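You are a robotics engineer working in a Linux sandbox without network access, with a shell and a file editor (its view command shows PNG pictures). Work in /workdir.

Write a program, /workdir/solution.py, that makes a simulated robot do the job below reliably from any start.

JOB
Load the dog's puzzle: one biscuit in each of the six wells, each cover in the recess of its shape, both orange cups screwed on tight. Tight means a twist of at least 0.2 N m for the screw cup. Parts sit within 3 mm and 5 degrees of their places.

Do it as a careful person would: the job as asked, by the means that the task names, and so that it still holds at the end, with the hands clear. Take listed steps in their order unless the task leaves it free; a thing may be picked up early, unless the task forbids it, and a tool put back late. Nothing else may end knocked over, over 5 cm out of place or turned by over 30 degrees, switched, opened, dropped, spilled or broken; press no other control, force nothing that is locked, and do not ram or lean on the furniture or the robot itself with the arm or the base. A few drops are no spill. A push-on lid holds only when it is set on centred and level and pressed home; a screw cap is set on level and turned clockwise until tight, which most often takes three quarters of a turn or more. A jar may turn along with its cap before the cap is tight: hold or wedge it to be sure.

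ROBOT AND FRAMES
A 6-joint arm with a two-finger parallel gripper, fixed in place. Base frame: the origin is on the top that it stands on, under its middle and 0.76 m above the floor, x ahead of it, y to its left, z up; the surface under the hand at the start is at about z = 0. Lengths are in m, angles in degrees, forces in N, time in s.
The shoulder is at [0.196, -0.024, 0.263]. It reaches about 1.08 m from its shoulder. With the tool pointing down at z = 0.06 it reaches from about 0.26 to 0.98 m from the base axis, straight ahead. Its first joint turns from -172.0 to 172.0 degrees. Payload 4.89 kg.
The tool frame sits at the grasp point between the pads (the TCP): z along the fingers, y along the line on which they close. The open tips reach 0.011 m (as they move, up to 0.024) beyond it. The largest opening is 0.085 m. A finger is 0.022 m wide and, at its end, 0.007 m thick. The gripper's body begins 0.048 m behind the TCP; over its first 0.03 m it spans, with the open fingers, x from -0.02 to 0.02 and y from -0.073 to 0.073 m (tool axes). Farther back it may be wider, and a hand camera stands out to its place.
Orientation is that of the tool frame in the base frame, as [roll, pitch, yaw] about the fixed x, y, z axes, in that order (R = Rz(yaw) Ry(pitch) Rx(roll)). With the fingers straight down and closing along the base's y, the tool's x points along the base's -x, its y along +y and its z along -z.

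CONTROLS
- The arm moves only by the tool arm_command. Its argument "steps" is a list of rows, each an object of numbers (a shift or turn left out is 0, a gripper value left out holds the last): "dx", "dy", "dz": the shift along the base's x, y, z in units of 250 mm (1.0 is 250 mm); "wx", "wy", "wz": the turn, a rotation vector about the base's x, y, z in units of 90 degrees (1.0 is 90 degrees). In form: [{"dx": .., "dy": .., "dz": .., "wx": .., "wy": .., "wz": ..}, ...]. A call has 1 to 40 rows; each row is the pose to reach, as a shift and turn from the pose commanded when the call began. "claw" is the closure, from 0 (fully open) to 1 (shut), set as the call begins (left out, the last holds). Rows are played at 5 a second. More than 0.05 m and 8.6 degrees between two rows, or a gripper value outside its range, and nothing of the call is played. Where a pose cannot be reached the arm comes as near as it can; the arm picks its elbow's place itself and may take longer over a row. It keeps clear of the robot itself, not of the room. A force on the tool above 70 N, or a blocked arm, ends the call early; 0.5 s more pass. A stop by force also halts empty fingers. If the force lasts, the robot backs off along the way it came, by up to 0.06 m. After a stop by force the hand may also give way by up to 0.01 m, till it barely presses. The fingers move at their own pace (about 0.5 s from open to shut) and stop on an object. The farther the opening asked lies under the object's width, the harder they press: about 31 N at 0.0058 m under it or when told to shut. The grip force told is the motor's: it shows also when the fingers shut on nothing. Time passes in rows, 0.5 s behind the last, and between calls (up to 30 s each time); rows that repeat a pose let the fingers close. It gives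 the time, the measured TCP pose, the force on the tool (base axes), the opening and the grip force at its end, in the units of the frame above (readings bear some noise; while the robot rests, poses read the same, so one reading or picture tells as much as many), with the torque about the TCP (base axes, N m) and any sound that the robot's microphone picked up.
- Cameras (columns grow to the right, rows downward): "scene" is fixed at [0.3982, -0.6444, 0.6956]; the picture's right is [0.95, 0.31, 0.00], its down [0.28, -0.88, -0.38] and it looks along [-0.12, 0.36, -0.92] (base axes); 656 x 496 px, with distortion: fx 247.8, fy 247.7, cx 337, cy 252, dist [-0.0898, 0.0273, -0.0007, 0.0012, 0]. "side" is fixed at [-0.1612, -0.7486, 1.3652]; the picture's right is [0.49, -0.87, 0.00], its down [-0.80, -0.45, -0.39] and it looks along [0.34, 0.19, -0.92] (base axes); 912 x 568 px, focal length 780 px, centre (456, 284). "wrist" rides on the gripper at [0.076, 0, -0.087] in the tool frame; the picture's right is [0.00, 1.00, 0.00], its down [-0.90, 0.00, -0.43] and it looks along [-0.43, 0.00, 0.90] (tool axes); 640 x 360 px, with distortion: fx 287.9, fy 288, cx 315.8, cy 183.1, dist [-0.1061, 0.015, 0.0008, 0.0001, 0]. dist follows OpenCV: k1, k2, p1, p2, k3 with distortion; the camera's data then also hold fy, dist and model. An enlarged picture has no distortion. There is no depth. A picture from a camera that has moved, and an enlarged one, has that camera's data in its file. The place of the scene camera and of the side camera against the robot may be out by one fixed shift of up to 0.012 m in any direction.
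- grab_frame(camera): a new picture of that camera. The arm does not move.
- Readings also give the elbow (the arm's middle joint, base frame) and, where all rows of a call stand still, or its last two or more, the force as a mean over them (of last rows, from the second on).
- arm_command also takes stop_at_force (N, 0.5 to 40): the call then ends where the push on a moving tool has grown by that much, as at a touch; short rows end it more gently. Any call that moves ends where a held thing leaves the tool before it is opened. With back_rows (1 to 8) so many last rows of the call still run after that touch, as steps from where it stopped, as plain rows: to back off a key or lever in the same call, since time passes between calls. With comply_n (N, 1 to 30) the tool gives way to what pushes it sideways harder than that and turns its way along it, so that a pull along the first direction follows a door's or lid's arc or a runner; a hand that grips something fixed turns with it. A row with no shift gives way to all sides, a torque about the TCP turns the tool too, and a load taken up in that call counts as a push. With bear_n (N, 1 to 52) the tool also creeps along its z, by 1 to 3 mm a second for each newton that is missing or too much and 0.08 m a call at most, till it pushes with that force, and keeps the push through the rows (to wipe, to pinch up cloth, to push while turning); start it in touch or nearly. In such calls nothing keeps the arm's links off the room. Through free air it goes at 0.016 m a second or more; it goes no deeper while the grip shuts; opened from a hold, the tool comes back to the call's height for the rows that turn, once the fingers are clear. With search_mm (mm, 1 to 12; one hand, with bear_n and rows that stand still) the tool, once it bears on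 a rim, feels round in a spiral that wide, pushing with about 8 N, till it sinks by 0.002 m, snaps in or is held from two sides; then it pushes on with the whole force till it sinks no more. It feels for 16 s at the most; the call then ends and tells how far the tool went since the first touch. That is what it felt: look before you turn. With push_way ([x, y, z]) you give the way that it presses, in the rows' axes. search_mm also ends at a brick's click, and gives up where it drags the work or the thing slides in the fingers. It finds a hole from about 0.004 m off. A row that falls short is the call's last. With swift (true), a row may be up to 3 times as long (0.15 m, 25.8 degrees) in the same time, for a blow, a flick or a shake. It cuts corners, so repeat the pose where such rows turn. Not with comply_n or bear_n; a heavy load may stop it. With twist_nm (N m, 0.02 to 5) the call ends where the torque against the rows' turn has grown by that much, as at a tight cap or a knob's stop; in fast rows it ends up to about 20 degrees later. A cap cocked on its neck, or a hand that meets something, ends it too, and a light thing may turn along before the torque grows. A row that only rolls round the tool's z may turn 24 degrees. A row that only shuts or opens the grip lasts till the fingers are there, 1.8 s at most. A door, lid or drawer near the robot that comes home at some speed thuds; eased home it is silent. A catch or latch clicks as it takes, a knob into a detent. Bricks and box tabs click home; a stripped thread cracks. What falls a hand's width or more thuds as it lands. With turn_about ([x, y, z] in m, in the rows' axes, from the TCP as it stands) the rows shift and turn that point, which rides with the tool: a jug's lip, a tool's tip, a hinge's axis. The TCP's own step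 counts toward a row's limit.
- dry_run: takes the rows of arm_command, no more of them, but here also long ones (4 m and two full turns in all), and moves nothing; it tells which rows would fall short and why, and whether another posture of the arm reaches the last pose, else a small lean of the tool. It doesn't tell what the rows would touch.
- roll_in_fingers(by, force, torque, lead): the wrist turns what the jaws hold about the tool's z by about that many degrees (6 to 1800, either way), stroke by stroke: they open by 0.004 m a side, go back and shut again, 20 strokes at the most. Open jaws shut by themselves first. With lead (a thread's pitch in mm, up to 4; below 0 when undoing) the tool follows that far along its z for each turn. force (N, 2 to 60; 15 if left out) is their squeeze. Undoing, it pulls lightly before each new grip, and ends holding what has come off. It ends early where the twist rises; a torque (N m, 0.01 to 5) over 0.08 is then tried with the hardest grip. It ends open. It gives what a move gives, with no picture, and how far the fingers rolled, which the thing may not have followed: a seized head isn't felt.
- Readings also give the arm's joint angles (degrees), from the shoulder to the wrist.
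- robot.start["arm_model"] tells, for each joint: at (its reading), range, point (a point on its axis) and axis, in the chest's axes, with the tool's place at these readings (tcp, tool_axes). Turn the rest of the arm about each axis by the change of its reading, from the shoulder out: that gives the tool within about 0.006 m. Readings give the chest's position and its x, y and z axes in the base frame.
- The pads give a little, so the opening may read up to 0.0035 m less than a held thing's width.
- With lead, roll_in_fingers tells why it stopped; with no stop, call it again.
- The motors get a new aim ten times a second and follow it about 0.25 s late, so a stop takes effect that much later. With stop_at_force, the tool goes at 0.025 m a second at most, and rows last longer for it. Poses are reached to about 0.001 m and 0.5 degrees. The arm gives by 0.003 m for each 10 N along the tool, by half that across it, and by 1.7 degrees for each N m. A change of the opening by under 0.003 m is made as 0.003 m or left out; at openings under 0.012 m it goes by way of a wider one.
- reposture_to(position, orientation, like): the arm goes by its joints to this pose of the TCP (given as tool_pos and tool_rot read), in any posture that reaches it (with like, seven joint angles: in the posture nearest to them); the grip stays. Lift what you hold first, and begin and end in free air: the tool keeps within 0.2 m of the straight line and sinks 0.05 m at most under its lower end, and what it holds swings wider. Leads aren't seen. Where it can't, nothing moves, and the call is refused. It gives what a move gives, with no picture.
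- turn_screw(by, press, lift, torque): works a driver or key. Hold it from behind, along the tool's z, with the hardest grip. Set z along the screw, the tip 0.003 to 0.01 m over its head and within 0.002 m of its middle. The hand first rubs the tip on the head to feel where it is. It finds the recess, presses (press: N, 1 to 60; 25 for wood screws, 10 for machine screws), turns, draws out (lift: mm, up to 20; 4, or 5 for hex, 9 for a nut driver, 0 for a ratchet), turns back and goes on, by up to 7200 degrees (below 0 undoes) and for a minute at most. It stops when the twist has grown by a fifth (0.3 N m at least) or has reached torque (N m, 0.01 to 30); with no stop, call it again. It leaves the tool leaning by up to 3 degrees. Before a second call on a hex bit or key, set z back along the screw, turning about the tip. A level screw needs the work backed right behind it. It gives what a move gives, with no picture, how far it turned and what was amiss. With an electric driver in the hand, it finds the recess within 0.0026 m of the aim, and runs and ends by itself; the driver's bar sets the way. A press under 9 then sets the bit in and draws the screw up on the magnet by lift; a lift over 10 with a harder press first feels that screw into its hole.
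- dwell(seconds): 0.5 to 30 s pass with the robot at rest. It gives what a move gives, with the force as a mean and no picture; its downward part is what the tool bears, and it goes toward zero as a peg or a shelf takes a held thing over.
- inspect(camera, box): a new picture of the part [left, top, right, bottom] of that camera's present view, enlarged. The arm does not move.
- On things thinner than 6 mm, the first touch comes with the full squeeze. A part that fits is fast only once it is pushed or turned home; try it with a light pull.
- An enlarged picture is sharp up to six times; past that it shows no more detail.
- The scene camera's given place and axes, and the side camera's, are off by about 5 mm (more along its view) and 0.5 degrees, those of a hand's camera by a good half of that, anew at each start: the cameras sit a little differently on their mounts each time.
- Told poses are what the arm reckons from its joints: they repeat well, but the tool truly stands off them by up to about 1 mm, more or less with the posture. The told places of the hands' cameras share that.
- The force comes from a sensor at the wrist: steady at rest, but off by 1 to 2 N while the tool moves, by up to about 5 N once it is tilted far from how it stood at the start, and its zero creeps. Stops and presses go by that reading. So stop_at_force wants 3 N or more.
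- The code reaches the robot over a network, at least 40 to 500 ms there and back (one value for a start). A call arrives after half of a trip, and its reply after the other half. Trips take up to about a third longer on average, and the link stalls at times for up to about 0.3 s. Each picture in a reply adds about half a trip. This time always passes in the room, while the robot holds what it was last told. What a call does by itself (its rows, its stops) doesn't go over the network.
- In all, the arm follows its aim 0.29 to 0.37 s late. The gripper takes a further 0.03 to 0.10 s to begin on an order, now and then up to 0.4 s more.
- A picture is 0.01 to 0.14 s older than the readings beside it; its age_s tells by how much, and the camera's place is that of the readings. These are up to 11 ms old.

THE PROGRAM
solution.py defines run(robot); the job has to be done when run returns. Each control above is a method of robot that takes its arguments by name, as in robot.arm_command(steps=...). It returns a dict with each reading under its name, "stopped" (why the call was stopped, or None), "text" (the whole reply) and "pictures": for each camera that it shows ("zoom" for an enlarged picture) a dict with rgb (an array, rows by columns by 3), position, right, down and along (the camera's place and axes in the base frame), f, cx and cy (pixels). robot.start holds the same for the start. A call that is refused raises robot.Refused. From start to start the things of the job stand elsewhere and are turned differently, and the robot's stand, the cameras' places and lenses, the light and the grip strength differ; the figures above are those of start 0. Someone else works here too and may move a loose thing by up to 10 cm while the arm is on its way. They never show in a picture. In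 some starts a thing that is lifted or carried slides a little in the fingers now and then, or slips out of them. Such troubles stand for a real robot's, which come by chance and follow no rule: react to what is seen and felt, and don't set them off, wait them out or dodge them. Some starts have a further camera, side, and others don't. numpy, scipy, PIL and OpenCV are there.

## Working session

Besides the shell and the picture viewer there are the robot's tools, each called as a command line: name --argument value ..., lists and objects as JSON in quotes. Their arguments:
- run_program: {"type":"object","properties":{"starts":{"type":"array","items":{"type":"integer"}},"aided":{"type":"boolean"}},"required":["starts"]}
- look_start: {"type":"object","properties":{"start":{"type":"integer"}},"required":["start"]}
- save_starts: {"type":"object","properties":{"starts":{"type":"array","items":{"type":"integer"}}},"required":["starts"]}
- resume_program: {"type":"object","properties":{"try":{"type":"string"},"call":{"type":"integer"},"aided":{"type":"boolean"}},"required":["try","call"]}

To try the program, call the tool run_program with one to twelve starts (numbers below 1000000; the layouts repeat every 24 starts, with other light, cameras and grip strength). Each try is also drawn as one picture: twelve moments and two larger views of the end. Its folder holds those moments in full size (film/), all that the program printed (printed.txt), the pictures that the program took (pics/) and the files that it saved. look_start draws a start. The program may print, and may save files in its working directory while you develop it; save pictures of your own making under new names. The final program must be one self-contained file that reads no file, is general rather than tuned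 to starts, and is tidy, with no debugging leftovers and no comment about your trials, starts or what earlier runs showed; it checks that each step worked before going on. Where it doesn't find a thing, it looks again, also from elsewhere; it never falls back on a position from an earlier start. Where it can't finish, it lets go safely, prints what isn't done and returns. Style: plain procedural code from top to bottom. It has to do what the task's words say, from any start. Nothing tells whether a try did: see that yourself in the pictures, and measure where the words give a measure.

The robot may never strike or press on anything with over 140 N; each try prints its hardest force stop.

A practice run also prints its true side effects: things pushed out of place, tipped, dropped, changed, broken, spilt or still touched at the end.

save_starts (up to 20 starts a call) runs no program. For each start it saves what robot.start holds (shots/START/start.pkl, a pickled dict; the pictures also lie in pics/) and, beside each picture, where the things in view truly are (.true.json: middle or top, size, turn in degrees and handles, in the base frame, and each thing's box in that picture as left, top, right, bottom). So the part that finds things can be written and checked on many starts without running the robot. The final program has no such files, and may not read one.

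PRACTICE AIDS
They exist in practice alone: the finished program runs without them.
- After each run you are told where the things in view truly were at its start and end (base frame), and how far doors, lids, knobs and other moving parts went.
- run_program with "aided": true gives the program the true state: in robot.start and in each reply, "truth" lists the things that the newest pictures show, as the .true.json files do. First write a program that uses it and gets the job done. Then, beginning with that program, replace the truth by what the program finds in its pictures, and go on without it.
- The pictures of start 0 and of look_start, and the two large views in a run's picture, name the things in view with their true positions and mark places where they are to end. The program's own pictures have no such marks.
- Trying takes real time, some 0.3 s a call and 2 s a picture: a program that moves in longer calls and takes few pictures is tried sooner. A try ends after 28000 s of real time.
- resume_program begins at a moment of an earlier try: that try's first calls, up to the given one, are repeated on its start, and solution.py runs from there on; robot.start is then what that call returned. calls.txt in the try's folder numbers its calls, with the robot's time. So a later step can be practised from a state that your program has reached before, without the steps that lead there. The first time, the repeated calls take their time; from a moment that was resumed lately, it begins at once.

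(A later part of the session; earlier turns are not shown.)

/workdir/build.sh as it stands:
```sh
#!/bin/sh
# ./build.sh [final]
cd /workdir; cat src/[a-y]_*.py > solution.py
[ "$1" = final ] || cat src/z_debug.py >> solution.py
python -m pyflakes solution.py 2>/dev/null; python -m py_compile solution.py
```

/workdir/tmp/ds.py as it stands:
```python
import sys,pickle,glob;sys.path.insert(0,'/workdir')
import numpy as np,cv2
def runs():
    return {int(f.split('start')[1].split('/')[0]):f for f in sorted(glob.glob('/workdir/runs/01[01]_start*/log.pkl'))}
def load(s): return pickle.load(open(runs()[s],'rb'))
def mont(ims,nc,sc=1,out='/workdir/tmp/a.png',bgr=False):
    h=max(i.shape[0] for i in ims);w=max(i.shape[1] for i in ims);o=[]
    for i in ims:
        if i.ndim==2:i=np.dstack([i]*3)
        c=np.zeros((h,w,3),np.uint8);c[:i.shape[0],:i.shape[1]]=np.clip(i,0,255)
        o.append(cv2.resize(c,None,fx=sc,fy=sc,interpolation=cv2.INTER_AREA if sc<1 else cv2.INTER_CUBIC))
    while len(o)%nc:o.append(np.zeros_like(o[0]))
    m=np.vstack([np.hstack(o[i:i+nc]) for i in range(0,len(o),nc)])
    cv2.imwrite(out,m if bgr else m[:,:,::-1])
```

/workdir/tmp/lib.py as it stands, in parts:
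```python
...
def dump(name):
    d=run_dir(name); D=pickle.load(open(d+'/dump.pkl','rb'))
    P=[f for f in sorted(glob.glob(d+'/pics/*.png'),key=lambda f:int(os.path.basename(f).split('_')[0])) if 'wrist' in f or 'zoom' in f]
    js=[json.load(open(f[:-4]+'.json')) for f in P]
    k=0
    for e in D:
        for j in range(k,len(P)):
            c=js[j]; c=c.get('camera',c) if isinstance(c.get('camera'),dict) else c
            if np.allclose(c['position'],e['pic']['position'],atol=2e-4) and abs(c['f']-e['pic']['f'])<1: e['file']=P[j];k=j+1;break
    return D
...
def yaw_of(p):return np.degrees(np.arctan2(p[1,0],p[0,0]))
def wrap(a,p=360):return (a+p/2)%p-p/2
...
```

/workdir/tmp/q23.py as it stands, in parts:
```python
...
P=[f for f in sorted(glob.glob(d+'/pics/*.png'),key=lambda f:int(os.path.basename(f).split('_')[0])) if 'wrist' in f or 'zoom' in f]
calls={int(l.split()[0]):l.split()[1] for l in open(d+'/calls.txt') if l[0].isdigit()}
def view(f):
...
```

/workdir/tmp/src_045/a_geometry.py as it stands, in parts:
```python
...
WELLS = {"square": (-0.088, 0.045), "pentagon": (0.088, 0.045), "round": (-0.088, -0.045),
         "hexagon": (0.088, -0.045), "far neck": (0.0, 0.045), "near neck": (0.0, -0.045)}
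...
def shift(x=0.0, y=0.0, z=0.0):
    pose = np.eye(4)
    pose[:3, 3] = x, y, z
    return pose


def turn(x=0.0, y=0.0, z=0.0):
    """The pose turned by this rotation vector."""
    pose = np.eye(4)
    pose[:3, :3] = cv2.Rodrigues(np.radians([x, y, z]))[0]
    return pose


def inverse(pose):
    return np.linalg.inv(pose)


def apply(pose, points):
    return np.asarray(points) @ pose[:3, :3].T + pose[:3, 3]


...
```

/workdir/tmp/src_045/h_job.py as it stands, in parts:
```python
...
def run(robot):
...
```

```bash
cd /workdir && ./build.sh final && awk 'length>120' solution.py | wc -l && wc -l solution.py && cp solution.py tmp/final_049.py && rm -rf tmp/src_049 && cp -r src tmp/src_049; diff tmp/final_045.py solution.py; grep -nE "open\(|pickle|truth|_w\(|layout|trial|start [0-9]" solution.py; head -30 solution.py
```

```text
0
1878 solution.py
1306c1306
<         else:
---
>         elif W.strays[kind]:
1307a1308,1311
>         else:
>             # None lies the right way up, so the search begins again for one that has been knocked over.
>             W.strays[kind] = 1
>             return locate(kind, suits)
1249:def ways_into_the_open(part):
1267:    for way, lean, yaw in product(ways_into_the_open(part), (10, 25, 40, 52, 62), range(0, 360, 20)):
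"""Loads the dog's puzzle: a biscuit in each well, four covers in their recesses, two cups screwed on.

Poses are 4 x 4 matrices in the base frame; a thing's pose is that of the middle of its underside.
Lengths are in metres and angles in degrees.
"""
from collections import Counter, namedtuple
from itertools import islice, product
from types import SimpleNamespace

import cv2
import numpy as np
from scipy.spatial.transform import Rotation

# What is known about the robot and the things on the table; filled in by run().
W = SimpleNamespace()

# ---------------------------------------------------------------- measures of the things

PUZZLE_TOP, NECK_TOP, LEDGE, WELL_FLOOR, WELL_RADIUS, NECK_RADIUS = 0.036, 0.048, 0.029, 0.009, 0.023, 0.0265
BOARD_TOP, BOARD_SIZES = 0.010, {"small board": (0.25, 0.20), "large board": (0.30, 0.21)}
PLATE_TOP, PLATE_RADIUS = 0.026, 0.13
WELLS = {"square": (-0.088, 0.045), "pentagon": (0.088, 0.045), "round": (-0.088, -0.045),
         "hexagon": (0.088, -0.045), "far neck": (0.0, 0.045), "near neck": (0.0, -0.045)}
NECKS = ("far neck", "near neck")
COUNTS = {"biscuit": len(WELLS), "cup": len(NECKS)}
# Number of sides (0: a circle), apothem of the cover, apothem of the outline painted round its recess.
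COVERS = {"square": (4, 0.0280, 0.0325), "pentagon": (5, 0.0280, 0.0325),
          "round": (0, 0.0300, 0.0346), "hexagon": (6, 0.0285, 0.0330)}
COVER_TOP, KNOB_TOP, KNOB_RADIUS = 0.009, 0.031, 0.0095
CUP_TOP, CUP_RADIUS, CUP_HOME, CUP_PITCH_MM = 0.023, 0.0295, 0.0365, 4
```

run_program --starts '[232,233,234,236,237,238,239,240,241,242,243,244]'

```text
start 232: the program ran to its end; ended at 852 s after 420 calls; force stops 0; side effects: none; picture: runs/049_start232/film.png
truly, at the start (base frame, m): dog puzzle middle [0.46, -0.359, 0.024], turned 172.0 degrees; bone biscuit middle [0.236, -0.388, 0.016], turned 4.0 degrees; bone biscuit middle [0.1, -0.281, 0.016], turned 127.0 degrees; bone biscuit middle [0.255, -0.444, 0.006], turned 143.0 degrees; bone biscuit middle [0.264, -0.283, 0.016], turned 164.0 degrees; bone biscuit middle [0.061, -0.392, 0.016], turned 145.0 degrees; bone biscuit middle [0.164, -0.368, 0.016], turned 99.0 degrees; square cover middle [0.875, -0.352, 0.026], turned 0.0 degrees; pentagon cover middle [0.675, -0.245, 0.026], turned 0.0 degrees; round cover middle [0.775, -0.352, 0.026], turned 0.0 degrees; hexagon cover middle [0.875, -0.248, 0.026], turned 0.0 degrees; screw cup middle [0.718, -0.44, 0.012], turned 160.0 degrees; screw cup middle [0.683, -0.354, 0.022], turned -170.0 degrees; leaflet middle [0.471, -0.027, 0.133], turned 0.0 degrees; pillar candle middle [0.558, 0.135, 0.067], turned 0.0 degrees; pepper mill middle [0.47, 0.135, 0.09], turned 100.0 degrees
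truly, at the end (base frame, m): dog puzzle middle [0.458, -0.358, 0.024], turned 173.0 degrees; bone biscuit middle [0.376, -0.301, 0.015], turned 27.0 degrees; bone biscuit middle [0.538, -0.413, 0.015], turned 172.0 degrees; bone biscuit middle [0.365, -0.39, 0.015], turned 179.0 degrees; bone biscuit middle [0.464, -0.314, 0.015], turned -153.0 degrees; bone biscuit middle [0.551, -0.325, 0.015], turned -164.0 degrees; bone biscuit middle [0.452, -0.403, 0.015], turned 148.0 degrees; square cover middle [0.539, -0.413, 0.045], turned -7.0 degrees; pentagon cover middle [0.364, -0.388, 0.045], turned 29.0 degrees; round cover middle [0.551, -0.324, 0.045], turned -15.0 degrees; hexagon cover middle [0.376, -0.302, 0.045], turned -7.0 degrees; screw cup middle [0.452, -0.403, 0.048], turned -29.0 degrees; screw cup middle [0.464, -0.313, 0.048], turned -8.0 degrees; leaflet middle [0.472, -0.027, 0.133], turned 0.0 degrees
The puzzle is loaded.

start 233: the program ran to its end; ended at 759 s after 403 calls; force stops 0; side effects: none; picture: runs/049_start233/film.png
truly, at the start (base frame, m): dog puzzle middle [0.552, -0.173, 0.024], turned 42.0 degrees; bone biscuit middle [0.359, 0.161, 0.016], turned -9.0 degrees; bone biscuit middle [0.384, 0.304, 0.006], turned 122.0 degrees; bone biscuit middle [0.283, 0.224, 0.006], turned 127.0 degrees; bone biscuit middle [0.343, 0.004, 0.014], turned -79.0 degrees; bone biscuit middle [0.407, 0.071, 0.016], turned 160.0 degrees; bone biscuit middle [0.412, -0.099, 0.006], turned -125.0 degrees; square cover middle [0.724, -0.404, 0.021], turned 24.0 degrees; pentagon cover middle [0.806, -0.213, 0.026], turned -44.0 degrees; round cover middle [0.802, -0.36, 0.026], turned -44.0 degrees; hexagon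 cover middle [0.946, -0.356, 0.026], turned -44.0 degrees; screw cup middle [0.621, -0.33, 0.012], turned -53.0 degrees; screw cup middle [0.727, -0.249, 0.022], turned 49.0 degrees
truly, at the end (base frame, m): dog puzzle middle [0.549, -0.171, 0.024], turned 42.0 degrees; bone biscuit middle [0.645, -0.145, 0.015], turned -45.0 degrees; bone biscuit middle [0.52, -0.138, 0.015], turned 76.0 degrees; bone biscuit middle [0.585, -0.079, 0.015], turned 75.0 degrees; bone biscuit middle [0.452, -0.197, 0.015], turned -100.0 degrees; bone biscuit middle [0.514, -0.262, 0.015], turned 139.0 degrees; bone biscuit middle [0.579, -0.204, 0.015], turned -102.0 degrees; square cover middle [0.455, -0.196, 0.045], turned 42.0 degrees; pentagon cover middle [0.587, -0.076, 0.045], turned -30.0 degrees; round cover middle [0.514, -0.263, 0.045], turned -68.0 degrees; hexagon cover middle [0.645, -0.146, 0.045], turned -78.0 degrees; screw cup middle [0.519, -0.137, 0.048], turned 139.0 degrees; screw cup middle [0.58, -0.204, 0.048], turned -132.0 degrees; cover board middle [0.839, -0.323, 0.005], turned -44.0 degrees; leaflet middle [0.758, 0.103, 0.133], turned -40.0 degrees; biscuit board middle [0.4, 0.095, 0.005], turned -45.0 degrees
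The puzzle is loaded.

start 234: the program ran to its end; ended at 790 s after 386 calls; force stops 0; side effects: none; picture: runs/049_start234/film.png
truly, at the start (base frame, m): dog puzzle middle [0.615, 0.12, 0.024], turned 45.0 degrees; bone biscuit middle [0.251, -0.135, 0.013], turned -165.0 degrees; bone biscuit middle [0.346, -0.139, 0.016], turned 92.0 degrees; bone biscuit middle [0.301, -0.187, 0.013], turned -75.0 degrees; bone biscuit middle [0.401, -0.301, 0.006], turned -114.0 degrees; bone biscuit middle [0.58, -0.111, 0.006], turned -174.0 degrees; bone biscuit middle [0.494, -0.155, 0.013], turned -52.0 degrees; square cover middle [0.938, 0.37, 0.026], turned 45.0 degrees; pentagon cover middle [0.691, 0.327, 0.026], turned -52.0 degrees; round cover middle [0.827, 0.276, 0.026], turned -103.0 degrees; hexagon cover middle [0.865, 0.443, 0.026], turned 45.0 degrees; screw cup middle [0.862, 0.17, 0.012], turned -111.0 degrees; screw cup middle [0.794, 0.373, 0.022], turned 45.0 degrees; leaflet middle [0.431, 0.303, 0.133], turned 50.0 degrees; pepper mill middle [0.318, 0.423, 0.09], turned 140.0 degrees; pillar candle middle [0.37, 0.49, 0.067], turned 45.0 degrees
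truly, at the end (base frame, m): dog puzzle middle [0.613, 0.12, 0.024], turned 45.0 degrees; bone biscuit middle [0.582, 0.026, 0.015], turned -69.0 degrees; bone biscuit middle [0.708, 0.151, 0.015], turned 139.0 degrees; bone biscuit middle [0.645, 0.088, 0.015], turned 19.0 degrees; bone biscuit middle [0.519, 0.09, 0.015], turned -70.0 degrees; bone biscuit middle [0.644, 0.214, 0.015], turned -133.0 degrees; bone biscuit middle [0.581, 0.15, 0.015], turned -27.0 degrees; square cover middle [0.519, 0.09, 0.045], turned -45.0 degrees; pentagon cover middle [0.645, 0.217, 0.045], turned -28.0 degrees; round cover middle [0.583, 0.026, 0.045], turned -135.0 degrees; hexagon cover middle [0.707, 0.151, 0.045], turned 45.0 degrees; screw cup middle [0.645, 0.088, 0.048], turned 82.0 degrees; screw cup middle [0.581, 0.152, 0.048], turned -165.0 degrees; leaflet middle [0.431, 0.303, 0.133], turned 50.0 degrees; biscuit board middle [0.4, -0.095, 0.005], turned 45.0 degrees; cover board middle [0.831, 0.336, 0.005], turned 45.0 degrees
The puzzle is loaded.

start 236: the program ran to its end; ended at 802 s after 396 calls; force stops 0; side effects: none; picture: runs/049_start236/film.png
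truly, at the start (base frame, m): dog puzzle middle [0.52, -0.35, 0.024], turned 0.0 degrees; bone biscuit middle [0.098, -0.335, 0.016], turned -26.0 degrees; bone biscuit middle [0.089, -0.498, 0.006], turned -49.0 degrees; bone biscuit middle [0.282, -0.345, 0.016], turned 7.0 degrees; bone biscuit middle [0.113, -0.278, 0.016], turned -99.0 degrees; bone biscuit middle [0.075, -0.412, 0.006], turned -92.0 degrees; bone biscuit middle [0.352, -0.497, 0.006], turned -101.0 degrees; square cover middle [0.925, -0.402, 0.026], turned 0.0 degrees; pentagon cover middle [0.708, -0.25, 0.026], turned -98.0 degrees; round cover middle [0.811, -0.448, 0.026], turned -171.0 degrees; hexagon cover middle [0.925, -0.298, 0.026], turned 0.0 degrees; screw cup middle [0.717, -0.384, 0.022], turned 60.0 degrees; screw cup middle [0.72, -0.492, 0.012], turned 110.0 degrees; pepper mill middle [0.524, 0.086, 0.09], turned 104.0 degrees; leaflet middle [0.522, -0.083, 0.133], turned 0.0 degrees; pillar candle middle [0.608, 0.085, 0.067], turned 0.0 degrees
truly, at the end (base frame, m): dog puzzle middle [0.519, -0.349, 0.024], turned 0.0 degrees; bone biscuit middle [0.607, -0.304, 0.015], turned 30.0 degrees; bone biscuit middle [0.519, -0.394, 0.015], turned 5.0 degrees; bone biscuit middle [0.431, -0.305, 0.015], turned 33.0 degrees; bone biscuit middle [0.52, -0.304, 0.015], turned -57.0 degrees; bone biscuit middle [0.605, -0.395, 0.015], turned -29.0 degrees; bone biscuit middle [0.432, -0.394, 0.015], turned -85.0 degrees; square cover middle [0.432, -0.305, 0.045], turned -90.0 degrees; pentagon cover middle [0.61, -0.303, 0.045], turned -72.0 degrees; round cover middle [0.431, -0.394, 0.045], turned 167.0 degrees; hexagon cover middle [0.607, -0.394, 0.045], turned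 0.0 degrees; screw cup middle [0.519, -0.304, 0.048], turned -115.0 degrees; screw cup middle [0.519, -0.394, 0.048], turned -83.0 degrees; leaflet middle [0.522, -0.083, 0.133], turned 0.0 degrees; biscuit board middle [0.215, -0.35, 0.005], turned 0.0 degrees; cover board middle [0.825, -0.35, 0.005], turned 0.0 degrees
At the far neck well: the biscuit is no longer where it was.
The puzzle is loaded.

start 237: the program ran to its end; ended at 1102 s after 459 calls; force stops 0; side effects: none; picture: runs/049_start237/film.png
truly, at the start (base frame, m): dog puzzle middle [0.519, -0.306, 0.024], turned 1.0 degrees; bone biscuit middle [0.324, -0.355, 0.016], turned 56.0 degrees; bone biscuit middle [0.087, -0.436, 0.006], turned -117.0 degrees; bone biscuit middle [0.225, -0.242, 0.016], turned -25.0 degrees; bone biscuit middle [0.156, -0.254, 0.016], turned -121.0 degrees; bone biscuit middle [0.308, -0.285, 0.016], turned 55.0 degrees; bone biscuit middle [0.333, -0.43, 0.006], turned -154.0 degrees; square cover middle [0.925, -0.352, 0.026], turned 0.0 degrees; pentagon cover middle [0.734, -0.443, 0.016], turned 14.0 degrees; round cover middle [0.825, -0.352, 0.026], turned 0.0 degrees; hexagon cover middle [0.822, -0.169, 0.021], turned -178.0 degrees; screw cup middle [0.725, -0.352, 0.022], turned 0.0 degrees; screw cup middle [0.725, -0.271, 0.022], turned 18.0 degrees; pepper mill middle [0.522, 0.149, 0.09], turned 103.0 degrees; pillar candle middle [0.61, 0.125, 0.067], turned 2.0 degrees; drinking glass middle [0.433, 0.132, 0.055], turned 90.0 degrees
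truly, at the end (base frame, m): dog puzzle middle [0.516, -0.304, 0.024], turned -1.0 degrees; bone biscuit middle [0.517, -0.259, 0.015], turned 94.0 degrees; bone biscuit middle [0.429, -0.258, 0.015], turned -60.0 degrees; bone biscuit middle [0.606, -0.26, 0.015], turned 34.0 degrees; bone biscuit middle [0.603, -0.35, 0.015], turned -82.0 degrees; bone biscuit middle [0.516, -0.35, 0.015], turned 58.0 degrees; bone biscuit middle [0.428, -0.347, 0.015], turned -148.0 degrees; square cover middle [0.429, -0.258, 0.045], turned -1.0 degrees; pentagon cover middle [0.602, -0.258, 0.045], turned 72.0 degrees; round cover middle [0.428, -0.348, 0.045], turned -23.0 degrees; hexagon cover middle [0.604, -0.35, 0.045], turned 179.0 degrees; screw cup middle [0.517, -0.259, 0.048], turned 180.0 degrees; screw cup middle [0.516, -0.349, 0.048], turned -175.0 degrees; leaflet middle [0.416, -0.033, 0.133], turned -2.0 degrees
The puzzle is loaded.

start 238: the program ran to its end; ended at 1079 s after 528 calls; force stops 0; side effects: none; picture: runs/049_start238/film.png
truly, at the start (base frame, m): dog puzzle middle [0.615, 0.12, 0.024], turned 45.0 degrees; bone biscuit middle [0.427, -0.051, 0.016], turned -101.0 degrees; bone biscuit middle [0.442, -0.216, 0.012], turned -69.0 degrees; bone biscuit middle [0.535, -0.039, 0.011], turned -49.0 degrees; bone biscuit middle [0.378, -0.149, 0.016], turned -53.0 degrees; bone biscuit middle [0.355, -0.293, 0.006], turned -66.0 degrees; bone biscuit middle [0.34, -0.233, 0.012], turned 61.0 degrees; square cover middle [0.938, 0.37, 0.026], turned 45.0 degrees; pentagon cover middle [0.691, 0.353, 0.025], turned -99.0 degrees; round cover middle [0.83, 0.307, 0.026], turned -126.0 degrees; hexagon cover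 middle [0.865, 0.443, 0.026], turned 45.0 degrees; screw cup middle [0.91, 0.229, 0.017], turned -64.0 degrees; screw cup middle [0.786, 0.233, 0.022], turned 122.0 degrees; biscuit board middle [0.4, -0.095, 0.005], turned 45.0 degrees; leaflet middle [0.432, 0.304, 0.133], turned 45.0 degrees
truly, at the end (base frame, m): dog puzzle middle [0.613, 0.12, 0.024], turned 43.0 degrees; bone biscuit middle [0.708, 0.148, 0.015], turned -74.0 degrees; bone biscuit middle [0.644, 0.088, 0.015], turned -12.0 degrees; bone biscuit middle [0.52, 0.093, 0.015], turned -45.0 degrees; bone biscuit middle [0.646, 0.213, 0.015], turned 18.0 degrees; bone biscuit middle [0.582, 0.153, 0.015], turned 19.0 degrees; bone biscuit middle [0.58, 0.027, 0.015], turned -19.0 degrees; square cover middle [0.519, 0.093, 0.045], turned 43.0 degrees; pentagon cover middle [0.649, 0.213, 0.045], turned -101.0 degrees; round cover middle [0.58, 0.027, 0.045], turned -139.0 degrees; hexagon cover middle [0.708, 0.148, 0.045], turned -18.0 degrees; screw cup middle [0.644, 0.088, 0.048], turned 108.0 degrees; screw cup middle [0.582, 0.153, 0.048], turned -77.0 degrees; leaflet middle [0.432, 0.304, 0.133], turned 45.0 degrees; biscuit board middle [0.4, -0.095, 0.005], turned 45.0 degrees; cover board middle [0.831, 0.336, 0.005], turned 45.0 degrees
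At the far neck well: the biscuit is no longer where it was.
At the round well: the biscuit had fallen over and was turned.
The puzzle is loaded.

start 239: the program ran to its end; ended at 906 s after 445 calls; force stops 0; side effects: none; picture: runs/049_start239/film.png
truly, at the start (base frame, m): dog puzzle middle [0.504, -0.46, 0.024], turned -176.0 degrees; bone biscuit middle [0.174, -0.287, 0.016], turned 151.0 degrees; bone biscuit middle [0.191, -0.458, 0.013], turned 155.0 degrees; bone biscuit middle [0.076, -0.412, 0.011], turned -110.0 degrees; bone biscuit middle [0.095, -0.279, 0.016], turned 71.0 degrees; bone biscuit middle [0.294, -0.335, 0.016], turned 31.0 degrees; bone biscuit middle [0.232, -0.308, 0.016], turned 62.0 degrees; square cover middle [0.925, -0.402, 0.026], turned 0.0 degrees; pentagon cover middle [0.728, -0.348, 0.026], turned 56.0 degrees; round cover middle [0.825, -0.402, 0.026], turned 0.0 degrees; hexagon cover middle [0.925, -0.298, 0.026], turned 0.0 degrees; screw cup middle [0.721, -0.475, 0.017], turned -151.0 degrees; screw cup middle [0.763, -0.25, 0.022], turned 173.0 degrees; pepper mill middle [0.521, 0.08, 0.09], turned 96.0 degrees; drinking glass middle [0.432, 0.085, 0.055], turned 90.0 degrees; leaflet middle [0.448, -0.085, 0.133], turned -6.0 degrees
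truly, at the end (base frame, m): dog puzzle middle [0.504, -0.46, 0.024], turned -176.0 degrees; bone biscuit middle [0.507, -0.505, 0.015], turned -174.0 degrees; bone biscuit middle [0.413, -0.422, 0.015], turned -174.0 degrees; bone biscuit middle [0.419, -0.511, 0.015], turned -53.0 degrees; bone biscuit middle [0.502, -0.415, 0.015], turned 125.0 degrees; bone biscuit middle [0.595, -0.499, 0.015], turned 66.0 degrees; bone biscuit middle [0.587, -0.409, 0.015], turned 92.0 degrees; square cover middle [0.596, -0.499, 0.045], turned -86.0 degrees; pentagon cover middle [0.417, -0.508, 0.045], turned 40.0 degrees; round cover middle [0.588, -0.409, 0.045], turned -20.0 degrees; hexagon cover middle [0.413, -0.421, 0.045], turned -56.0 degrees; screw cup middle [0.507, -0.505, 0.048], turned 41.0 degrees; screw cup middle [0.501, -0.415, 0.048], turned -19.0 degrees; leaflet middle [0.453, -0.093, 0.133], turned -4.0 degrees
The puzzle is loaded.

start 240: the program ran to its end; ended at 851 s after 414 calls; force stops 0; side effects: none; picture: runs/049_start240/film.png
truly, at the start (base frame, m): dog puzzle middle [0.329, -0.508, 0.024], turned -85.0 degrees; bone biscuit middle [0.331, -0.182, 0.016], turned 133.0 degrees; bone biscuit middle [0.204, -0.285, 0.006], turned -162.0 degrees; bone biscuit middle [0.41, -0.092, 0.016], turned -1.0 degrees; bone biscuit middle [0.229, -0.089, 0.011], turned -92.0 degrees; bone biscuit middle [0.232, -0.166, 0.015], turned 57.0 degrees; bone biscuit middle [0.285, -0.239, 0.016], turned 74.0 degrees; square cover middle [0.298, -0.925, 0.026], turned -90.0 degrees; pentagon cover middle [0.323, -0.714, 0.026], turned -8.0 degrees; round cover middle [0.319, -0.802, 0.026], turned -172.0 degrees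; hexagon cover middle [0.402, -0.925, 0.026], turned -90.0 degrees; screw cup middle [0.208, -0.767, 0.012], turned -128.0 degrees; screw cup middle [0.402, -0.825, 0.022], turned -90.0 degrees
truly, at the end (base frame, m): dog puzzle middle [0.327, -0.504, 0.024], turned -87.0 degrees; bone biscuit middle [0.377, -0.589, 0.015], turned 127.0 degrees; bone biscuit middle [0.372, -0.501, 0.015], turned -25.0 degrees; bone biscuit middle [0.282, -0.507, 0.015], turned -154.0 degrees; bone biscuit middle [0.277, -0.419, 0.015], turned 96.0 degrees; bone biscuit middle [0.288, -0.595, 0.015], turned 69.0 degrees; square cover middle [0.368, -0.414, 0.045], turned -87.0 degrees; pentagon cover middle [0.378, -0.587, 0.045], turned -15.0 degrees; round cover middle [0.277, -0.419, 0.045], turned -176.0 degrees; hexagon cover middle [0.287, -0.595, 0.045], turned -147.0 degrees; screw cup middle [0.282, -0.507, 0.048], turned 76.0 degrees; screw cup middle [0.372, -0.502, 0.048], turned 100.0 degrees; leaflet middle [0.597, -0.479, 0.133], turned -88.0 degrees; biscuit board middle [0.335, -0.196, 0.005], turned -91.0 degrees; cover board middle [0.35, -0.825, 0.005], turned -90.0 degrees; pepper mill middle [0.794, -0.519, 0.09], turned 2.0 degrees
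At the near neck well: the biscuit is no longer where it was.
The puzzle is loaded.

start 241: the program ran to its end; ended at 807 s after 414 calls; force stops 0; side effects: none; picture: runs/049_start241/film.png
truly, at the start (base frame, m): dog puzzle middle [0.513, -0.367, 0.024], turned 1.0 degrees; bone biscuit middle [0.11, -0.329, 0.016], turned 96.0 degrees; bone biscuit middle [0.117, -0.415, 0.016], turned 132.0 degrees; bone biscuit middle [0.325, -0.491, 0.006], turned -80.0 degrees; bone biscuit middle [0.187, -0.464, 0.012], turned 114.0 degrees; bone biscuit middle [0.165, -0.307, 0.016], turned -40.0 degrees; bone biscuit middle [0.27, -0.493, 0.006], turned 21.0 degrees; square cover middle [0.925, -0.402, 0.026], turned 0.0 degrees; pentagon cover middle [0.737, -0.306, 0.026], turned -44.0 degrees; round cover middle [0.825, -0.402, 0.026], turned 0.0 degrees; hexagon cover middle [0.925, -0.298, 0.026], turned 0.0 degrees; screw cup middle [0.732, -0.45, 0.022], turned 137.0 degrees; screw cup middle [0.825, -0.298, 0.022], turned 0.0 degrees; biscuit board middle [0.215, -0.35, 0.005], turned 0.0 degrees
truly, at the end (base frame, m): dog puzzle middle [0.511, -0.366, 0.024], turned 1.0 degrees; bone biscuit middle [0.598, -0.322, 0.015], turned 157.0 degrees; bone biscuit middle [0.424, -0.412, 0.015], turned -177.0 degrees; bone biscuit middle [0.511, -0.321, 0.015], turned -55.0 degrees; bone biscuit middle [0.425, -0.321, 0.015], turned 138.0 degrees; bone biscuit middle [0.6, -0.41, 0.015], turned 4.0 degrees; bone biscuit middle [0.511, -0.412, 0.015], turned 65.0 degrees; square cover middle [0.422, -0.321, 0.045], turned 1.0 degrees; pentagon cover middle [0.598, -0.317, 0.045], turned 1.0 degrees; round cover middle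 [0.423, -0.412, 0.045], turned -37.0 degrees; hexagon cover middle [0.599, -0.41, 0.045], turned 1.0 degrees; screw cup middle [0.511, -0.411, 0.048], turned -59.0 degrees; screw cup middle [0.51, -0.321, 0.048], turned -173.0 degrees; leaflet middle [0.493, -0.102, 0.133], turned -5.0 degrees
The puzzle is loaded.

start 242: the program ran to its end; ended at 888 s after 390 calls; force stops 0; side effects: none; picture: runs/049_start242/film.png
truly, at the start (base frame, m): dog puzzle middle [0.58, -0.35, 0.024], turned 180.0 degrees; bone biscuit middle [0.8, -0.238, 0.011], turned 12.0 degrees; bone biscuit middle [0.751, -0.341, 0.012], turned 105.0 degrees; bone biscuit middle [0.874, -0.253, 0.016], turned 92.0 degrees; bone biscuit middle [0.934, -0.295, 0.016], turned 4.0 degrees; bone biscuit middle [1.05, -0.241, 0.006], turned 157.0 degrees; bone biscuit middle [0.896, -0.363, 0.016], turned 169.0 degrees; square cover middle [0.175, -0.298, 0.026], turned 180.0 degrees; pentagon cover middle [0.365, -0.437, 0.026], turned 95.0 degrees; round cover middle [0.333, -0.206, 0.016], turned 98.0 degrees; hexagon cover middle [0.175, -0.402, 0.026], turned 180.0 degrees; screw cup middle [0.375, -0.298, 0.022], turned 180.0 degrees; screw cup middle [0.216, -0.474, 0.018], turned -2.0 degrees
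truly, at the end (base frame, m): dog puzzle middle [0.579, -0.349, 0.024], turned -180.0 degrees; bone biscuit middle [0.578, -0.303, 0.015], turned 7.0 degrees; bone biscuit middle [0.666, -0.303, 0.015], turned 114.0 degrees; bone biscuit middle [0.49, -0.302, 0.015], turned 57.0 degrees; bone biscuit middle [0.579, -0.394, 0.015], turned -29.0 degrees; bone biscuit middle [0.668, -0.393, 0.015], turned 114.0 degrees; bone biscuit middle [0.491, -0.394, 0.015], turned 155.0 degrees; square cover middle [0.666, -0.393, 0.045], turned -90.0 degrees; pentagon cover middle [0.487, -0.395, 0.045], turned 108.0 degrees; round cover middle [0.666, -0.304, 0.045], turned 118.0 degrees; hexagon cover middle [0.49, -0.304, 0.045], turned -120.0 degrees; screw cup middle [0.579, -0.394, 0.048], turned 5.0 degrees; screw cup middle [0.579, -0.304, 0.048], turned -144.0 degrees; leaflet middle [0.687, -0.594, 0.133], turned -179.0 degrees; cover board middle [0.275, -0.35, 0.005], turned 180.0 degrees; biscuit board middle [0.885, -0.35, 0.005], turned -180.0 degrees
The puzzle is loaded.

start 243: the program ran to its end; ended at 799 s after 444 calls; force stops 0; side effects: none; picture: runs/049_start243/film.png
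truly, at the start (base frame, m): dog puzzle middle [0.369, 0.073, 0.024], turned 141.0 degrees; bone biscuit middle [0.118, 0.168, 0.006], turned -57.0 degrees; bone biscuit middle [0.09, 0.41, 0.012], turned -43.0 degrees; bone biscuit middle [0.175, 0.376, 0.016], turned -35.0 degrees; bone biscuit middle [0.052, 0.311, 0.016], turned -6.0 degrees; bone biscuit middle [0.137, 0.323, 0.016], turned 160.0 degrees; bone biscuit middle [0.002, 0.35, 0.006], turned -88.0 degrees; square cover middle [0.476, -0.185, 0.016], turned 130.0 degrees; pentagon cover middle [0.633, 0.001, 0.026], turned -39.0 degrees; round cover middle [0.587, -0.129, 0.026], turned -146.0 degrees; hexagon cover middle [0.726, -0.158, 0.026], turned -45.0 degrees; screw cup middle [0.511, -0.09, 0.022], turned -45.0 degrees; screw cup middle [0.655, -0.087, 0.022], turned -45.0 degrees; cover board middle [0.619, -0.124, 0.005], turned -45.0 degrees
truly, at the end (base frame, m): dog puzzle middle [0.369, 0.075, 0.024], turned 142.0 degrees; bone biscuit middle [0.396, 0.111, 0.015], turned -89.0 degrees; bone biscuit middle [0.271, 0.096, 0.015], turned -84.0 degrees; bone biscuit middle [0.467, 0.055, 0.015], turned -97.0 degrees; bone biscuit middle [0.41, -0.015, 0.015], turned -94.0 degrees; bone biscuit middle [0.342, 0.041, 0.015], turned 108.0 degrees; bone biscuit middle [0.327, 0.169, 0.015], turned -176.0 degrees; square cover middle [0.411, -0.014, 0.045], turned 142.0 degrees; pentagon cover middle [0.273, 0.098, 0.045], turned -2.0 degrees; round cover middle [0.466, 0.057, 0.045], turned -131.0 degrees; hexagon cover middle [0.328, 0.165, 0.045], turned 22.0 degrees; screw cup middle [0.342, 0.04, 0.048], turned 149.0 degrees; screw cup middle [0.397, 0.111, 0.048], turned 136.0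 degrees; leaflet middle [0.586, 0.299, 0.133], turned -43.0 degrees; biscuit board middle [0.187, 0.308, 0.005], turned -45.0 degrees; cover board middle [0.619, -0.124, 0.005], turned -45.0 degrees
At the round well: the biscuit is no longer where it was.
The puzzle is loaded.

start 244: the program ran to its end; ended at 883 s after 461 calls; force stops 0; side effects: none; picture: runs/049_start244/film.png
truly, at the start (base frame, m): dog puzzle middle [0.51, -0.354, 0.024], turned -179.0 degrees; bone biscuit middle [0.043, -0.255, 0.006], turned 115.0 degrees; bone biscuit middle [0.312, -0.361, 0.016], turned -52.0 degrees; bone biscuit middle [0.252, -0.233, 0.016], turned -169.0 degrees; bone biscuit middle [0.316, -0.3, 0.016], turned 103.0 degrees; bone biscuit middle [0.162, -0.361, 0.015], turned -66.0 degrees; bone biscuit middle [0.107, -0.348, 0.016], turned -133.0 degrees; square cover middle [0.925, -0.302, 0.026], turned 0.0 degrees; pentagon cover middle [0.767, -0.397, 0.016], turned -174.0 degrees; round cover middle [0.825, -0.302, 0.026], turned 0.0 degrees; hexagon cover middle [0.925, -0.198, 0.026], turned 0.0 degrees; screw cup middle [0.705, -0.289, 0.022], turned 23.0 degrees; screw cup middle [0.766, -0.174, 0.022], turned -149.0 degrees; leaflet middle [0.462, -0.006, 0.133], turned -6.0 degrees; drinking glass middle [0.429, 0.165, 0.055], turned 91.0 degrees; pepper mill middle [0.524, 0.183, 0.09], turned 100.0 degrees
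truly, at the end (base frame, m): dog puzzle middle [0.509, -0.353, 0.024], turned -179.0 degrees; bone biscuit middle [0.597, -0.307, 0.015], turned -179.0 degrees; bone biscuit middle [0.508, -0.308, 0.015], turned -13.0 degrees; bone biscuit middle [0.51, -0.399, 0.015], turned -143.0 degrees; bone biscuit middle [0.422, -0.4, 0.015], turned 126.0 degrees; bone biscuit middle [0.421, -0.311, 0.015], turned -24.0 degrees; bone biscuit middle [0.598, -0.396, 0.015], turned -85.0 degrees; square cover middle [0.598, -0.396, 0.045], turned 1.0 degrees; pentagon cover middle [0.422, -0.403, 0.045], turned -180.0 degrees; round cover middle [0.597, -0.305, 0.045], turned -13.0 degrees; hexagon cover middle [0.42, -0.309, 0.045], turned 1.0 degrees; screw cup middle [0.509, -0.308, 0.048], turned -142.0 degrees; screw cup middle [0.51, -0.398, 0.048], turned 6.0 degrees; leaflet middle [0.463, -0.005, 0.133], turned -7.0 degrees
At the round well: the fingers missed the round.
The puzzle is loaded.
```

```bash
cd /workdir; cd tmp && cat > q25.py <<'EOF'
from lib import *
def wellshots(run,xy,r=0.012):
    d=f'/workdir/runs/{run}'; out=[]
    calls={int(l.split()[0]):l.split()[1] for l in open(d+'/calls.txt') if l[0].isdigit()}
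    for f in sorted(glob.glob(d+'/pics/*zoom.png'),key=lambda f:int(os.path.basename(f).split('_')[0])):
        c=json.load(open(f[:-4]+'.json')); p=np.array(c['position']); im=cv2.imread(f)[:,:,::-1]
        h,w=im.shape[:2]
        ray=np.array(c['along'])+np.array(c['right'])*(w/2-c['cx'])/c['f']+np.array(c['down'])*(h/2-c['cy'])/c['f']
        q=p+ray*(0.01-p[2])/ray[2]
        if np.linalg.norm(q[:2]-xy)<r:
            n=int(os.path.basename(f).split('_')[0]); im=cv2.resize(im[:,(w-h)//2:(w+h)//2].copy(),(300,300)); cv2.putText(im,f'{run[-3:]} #{n} {calls.get(n)}s',(4,18),0,.55,(255,255,0),2); out.append(im)
    return out
ims=wellshots('049_start240',(.368,-.414))+wellshots('049_start243',(.345,.18),0.035)+wellshots('049_start233',(.455,-.196))+wellshots('049_start241',(.423,-.321))+wellshots('045_start229',(.449,-.428))+wellshots('045_start229',(.468,-.342))
mont(ims,5,0.9); print(len(ims))
EOF
python q25.py
```

```text
9
```

View /workdir/tmp/a.png

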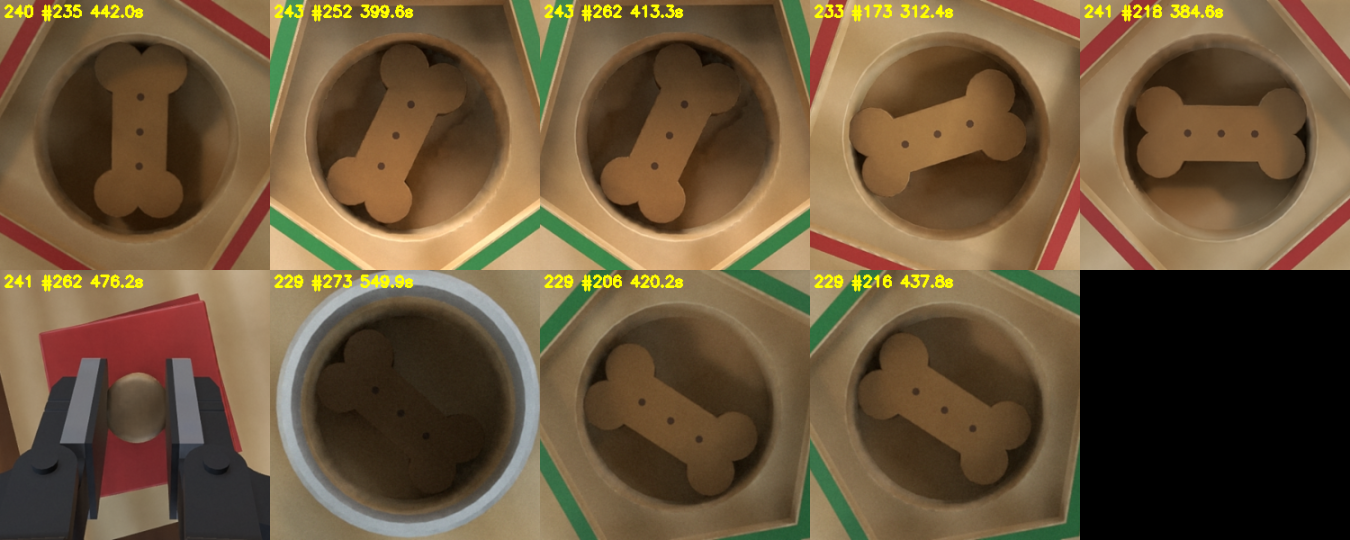

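View /workdir/runs/049_start240/film.png

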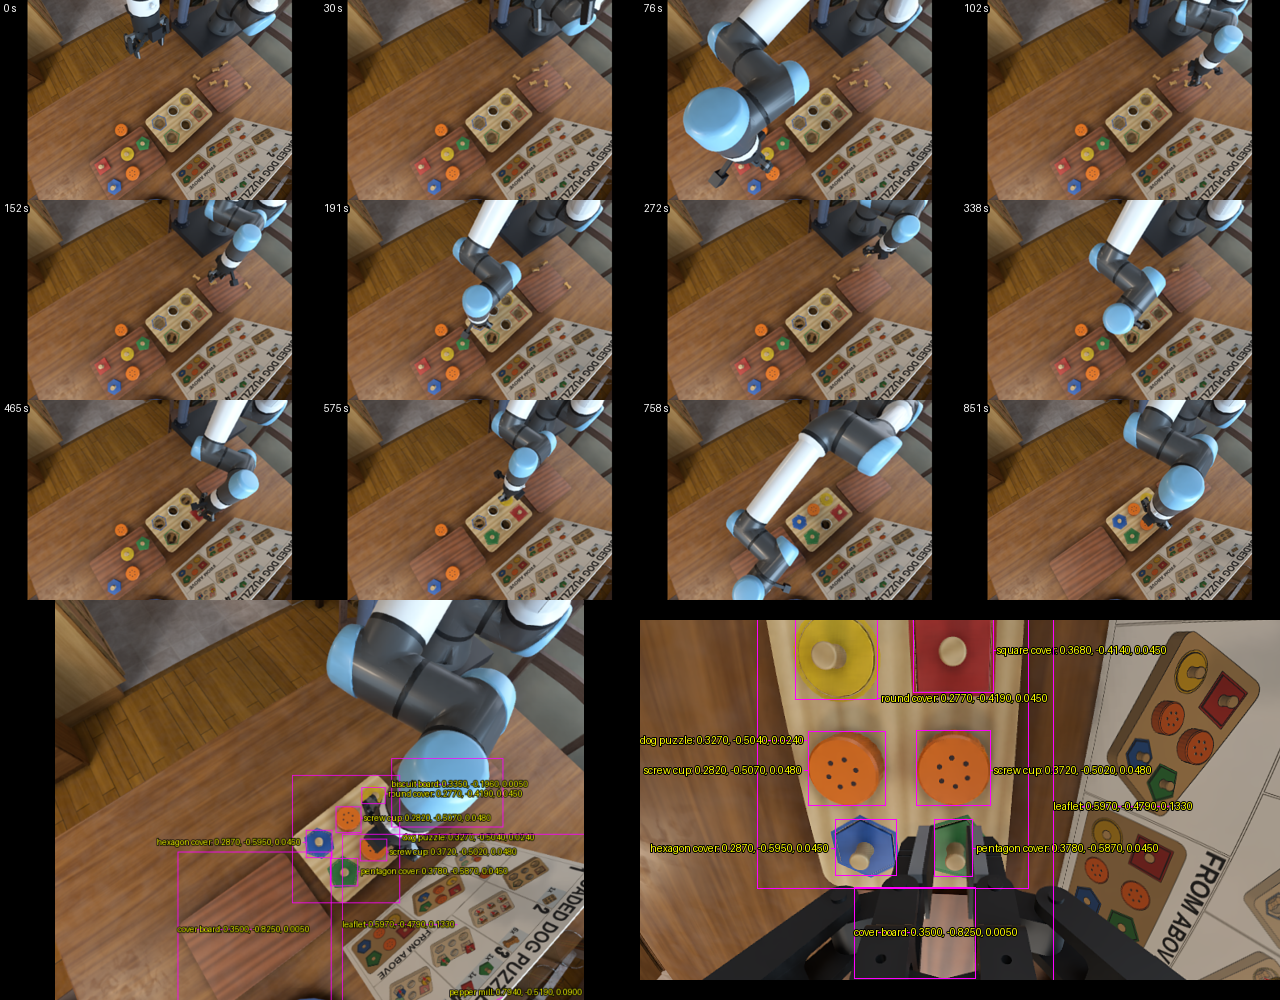

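```bash
cd /workdir/tmp && cat > q26.py <<'EOF'
exec(open('q25.py').read().split('ims=')[0])
ims=wellshots('049_start243',(.42,.14),0.2)
mont(ims,7,0.62); print(len(ims))
EOF
python q26.py
```

```text
20
```

View /workdir/tmp/a.png

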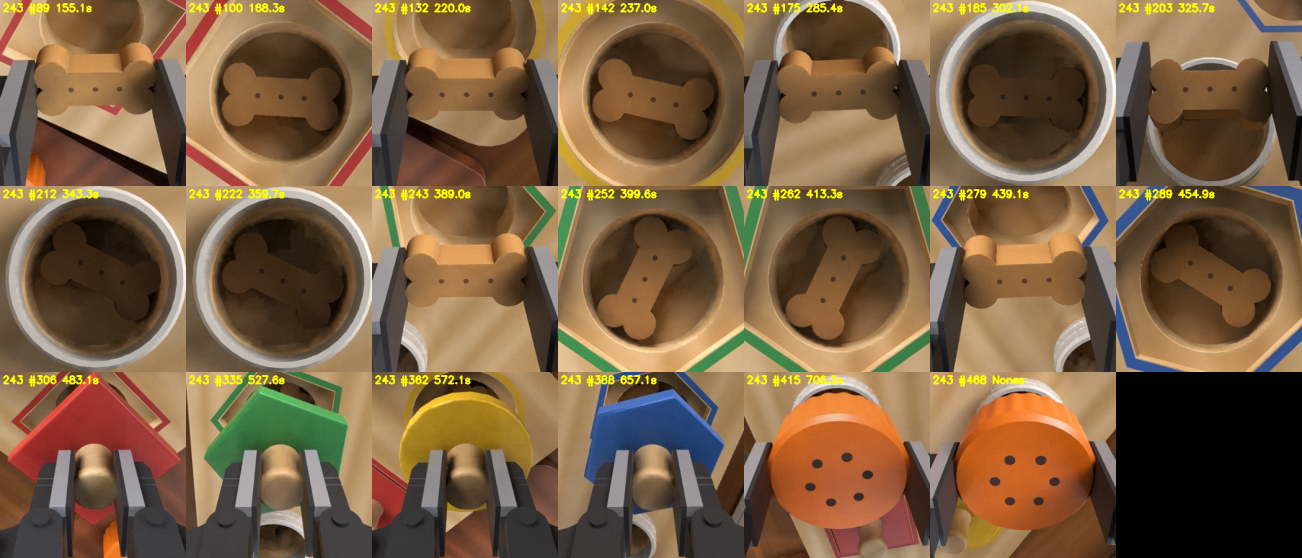

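```bash
cd /workdir/tmp && cat > q27.py <<'EOF'
from lib import *
import sys
W6=np.array(list(WELLS.values()))
rows=[]
for d in sorted(glob.glob('/workdir/runs/029_*')+glob.glob('/workdir/runs/038_*')+glob.glob('/workdir/runs/036_*')+glob.glob('/workdir/runs/046_*')):
    if not os.path.exists(d+'/dump.pkl'): continue
    D=pickle.load(open(d+'/dump.pkl','rb')); tr={}
    for e in D:
        T=e['truth'] or []
        pz=[t for t in T if t['name']=='dog puzzle']
        if not pz: continue
        P=shift(*pz[0]['centre'][:2])@turn(z=pz[0]['yaw'])
        if e['puzzle'] is not None and 'check_puzzle' in e['stack'] and abs(wrap(yaw_of(e['puzzle'])-pz[0]['yaw']))<0.7: P=shift(*pz[0]['centre'][:2])@turn(z=yaw_of(e['puzzle']))
        for t in T:
            if t['name']=='bone biscuit' and abs(t['centre'][2]-.015)<.0011:
                q=apply(inverse(P),t['centre'])[:2]; k=np.linalg.norm(W6-q,axis=1).argmin()
                if np.linalg.norm(W6[k]-q)<.008:
                    st=[s for s in e['stack'] if s in('load_biscuit','fit_cover','screw_cup','slide_puzzle')]
                    tr.setdefault(k,[]).append((st[0] if st else 'x',(q-W6[k])*1e3))
    out=[]
    for k in sorted(tr):
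        ph={}
        for s,v in tr[k]: ph.setdefault(s,[]).append(v)
        a=np.mean(ph['load_biscuit'][-3:],0) if 'load_biscuit' in ph else None
        b=np.mean(ph['fit_cover'][-4:],0) if 'fit_cover' in ph else None
        c=tr[k][-1][1] if tr[k][-1][0]=='screw_cup' else None
        if a is not None and b is not None and c is not None:
            rows.append([np.linalg.norm(x) for x in (a,b,c,b-a,c-b)]); out.append('%.1f>%.1f>%.1f'%tuple(rows[-1][:3]))
    print(os.path.basename(d),*out)
r=np.array(rows); print(len(r)); print(np.percentile(r,[50,80,90,95,99],axis=0)); print((r[:,:3]>3).mean(0))
EOF
python q27.py; grep -n "LOBE_AT\|LOBE_RADIUS" ../src/a_geometry.py
```

```text
029_start154
029_start155 1.5>2.1>1.4 2.6>1.1>1.8 2.3>1.8>1.3 1.0>2.0>0.8 1.0>0.8>0.5 1.1>1.2>1.0
029_start156
029_start157
029_start158
029_start159 1.5>1.7>0.7 1.4>1.4>0.8 0.5>0.6>1.1 1.8>2.0>1.8 0.8>0.8>2.2 1.5>1.6>0.7
029_start160
029_start161 0.6>0.6>0.6 0.4>0.7>0.9 1.4>1.7>1.5 1.2>1.4>1.3 1.1>1.1>1.1 0.4>0.5>1.1
029_start162 0.3>0.4>0.6 1.7>1.9>1.9 0.6>0.4>1.1 1.3>1.4>1.4 1.4>1.4>1.2 0.3>0.3>0.9
029_start163
029_start164 0.1>0.0>0.2 0.9>1.0>0.2 0.9>1.0>0.8 1.1>1.0>1.2 1.0>1.0>1.0 1.0>1.0>2.0
029_start165
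036_start170 0.1>0.0>1.1 0.1>0.0>1.1 1.4>1.4>1.4 0.1>1.0>1.1 0.0>0.0>1.1 1.4>1.0>2.2
036_start171 1.2>1.2>3.1 0.7>0.7>4.4 1.5>1.5>2.4 1.0>1.0>1.9 0.6>0.7>1.4 1.3>1.3>1.0
036_start173 0.5>0.7>0.7 0.8>0.9>1.0 1.2>1.5>0.6 1.0>1.0>1.1 0.9>1.0>1.0 0.3>0.2>0.2
036_start178
036_start188 0.1>0.0>0.2 0.0>0.0>0.9 1.0>1.4>0.2 1.4>1.4>1.2 1.0>1.4>0.1 1.0>1.0>1.1
036_start189
036_start191
036_start192 1.6>1.7>1.4 2.2>2.1>2.5 0.8>0.7>1.0 2.6>2.5>1.2 1.2>1.2>1.2
036_start196
038_start149 1.0>1.1>1.3 1.9>1.9>0.9 0.4>0.5>0.7 0.6>0.6>0.8 0.3>0.2>0.2 1.2>1.2>1.3
038_start173 0.5>0.4>1.1 0.3>0.6>1.6 1.2>2.3>1.6 1.0>0.6>1.3 0.9>0.3>1.2 0.9>0.9>0.2
038_start197 0.5>0.7>0.8 0.8>1.0>0.8 0.4>0.6>1.1 1.4>0.3>0.8 0.7>0.8>0.7 1.3>1.2>0.4
038_start200
038_start201
038_start202
038_start203 1.4>1.4>0.8 0.4>0.4>0.8 1.7>1.7>1.6 0.3>0.3>1.1 1.2>1.2>1.4
038_start204
038_start205
038_start206
038_start207 0.5>1.9>0.9 1.0>1.6>0.6 1.9>1.3>1.8 1.1>1.0>0.9 1.4>1.0>1.4 1.8>2.2>1.4
038_start208
046_start221 0.5>0.4>0.6 1.9>1.8>2.0 0.4>0.4>0.8 2.1>2.1>2.3 0.3>0.3>0.4 0.9>0.9>1.5
94
[[1.   1.01 1.07 0.13 0.91]
 [1.42 1.54 1.48 0.81 1.23]
 [1.78 1.86 1.92 1.03 1.45]
 [1.99 2.08 2.25 1.3  1.52]
 [2.56 2.28 3.17 1.6  3.79]]
[0.   0.   0.02]
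31:BISCUIT_TOP, LOBE_AT, LOBE_RADIUS, WAIST = 0.012, (0.0145, 0.005), 0.00575, 0.0065
150:        lobes = [prism(0, LOBE_RADIUS - 0.0001, 0, BISCUIT_TOP, (sx * LOBE_AT[0], sy * LOBE_AT[1]))
152:        return lobes + [box(-LOBE_AT[0], LOBE_AT[0], -WAIST, WAIST, 0, BISCUIT_TOP)]
```

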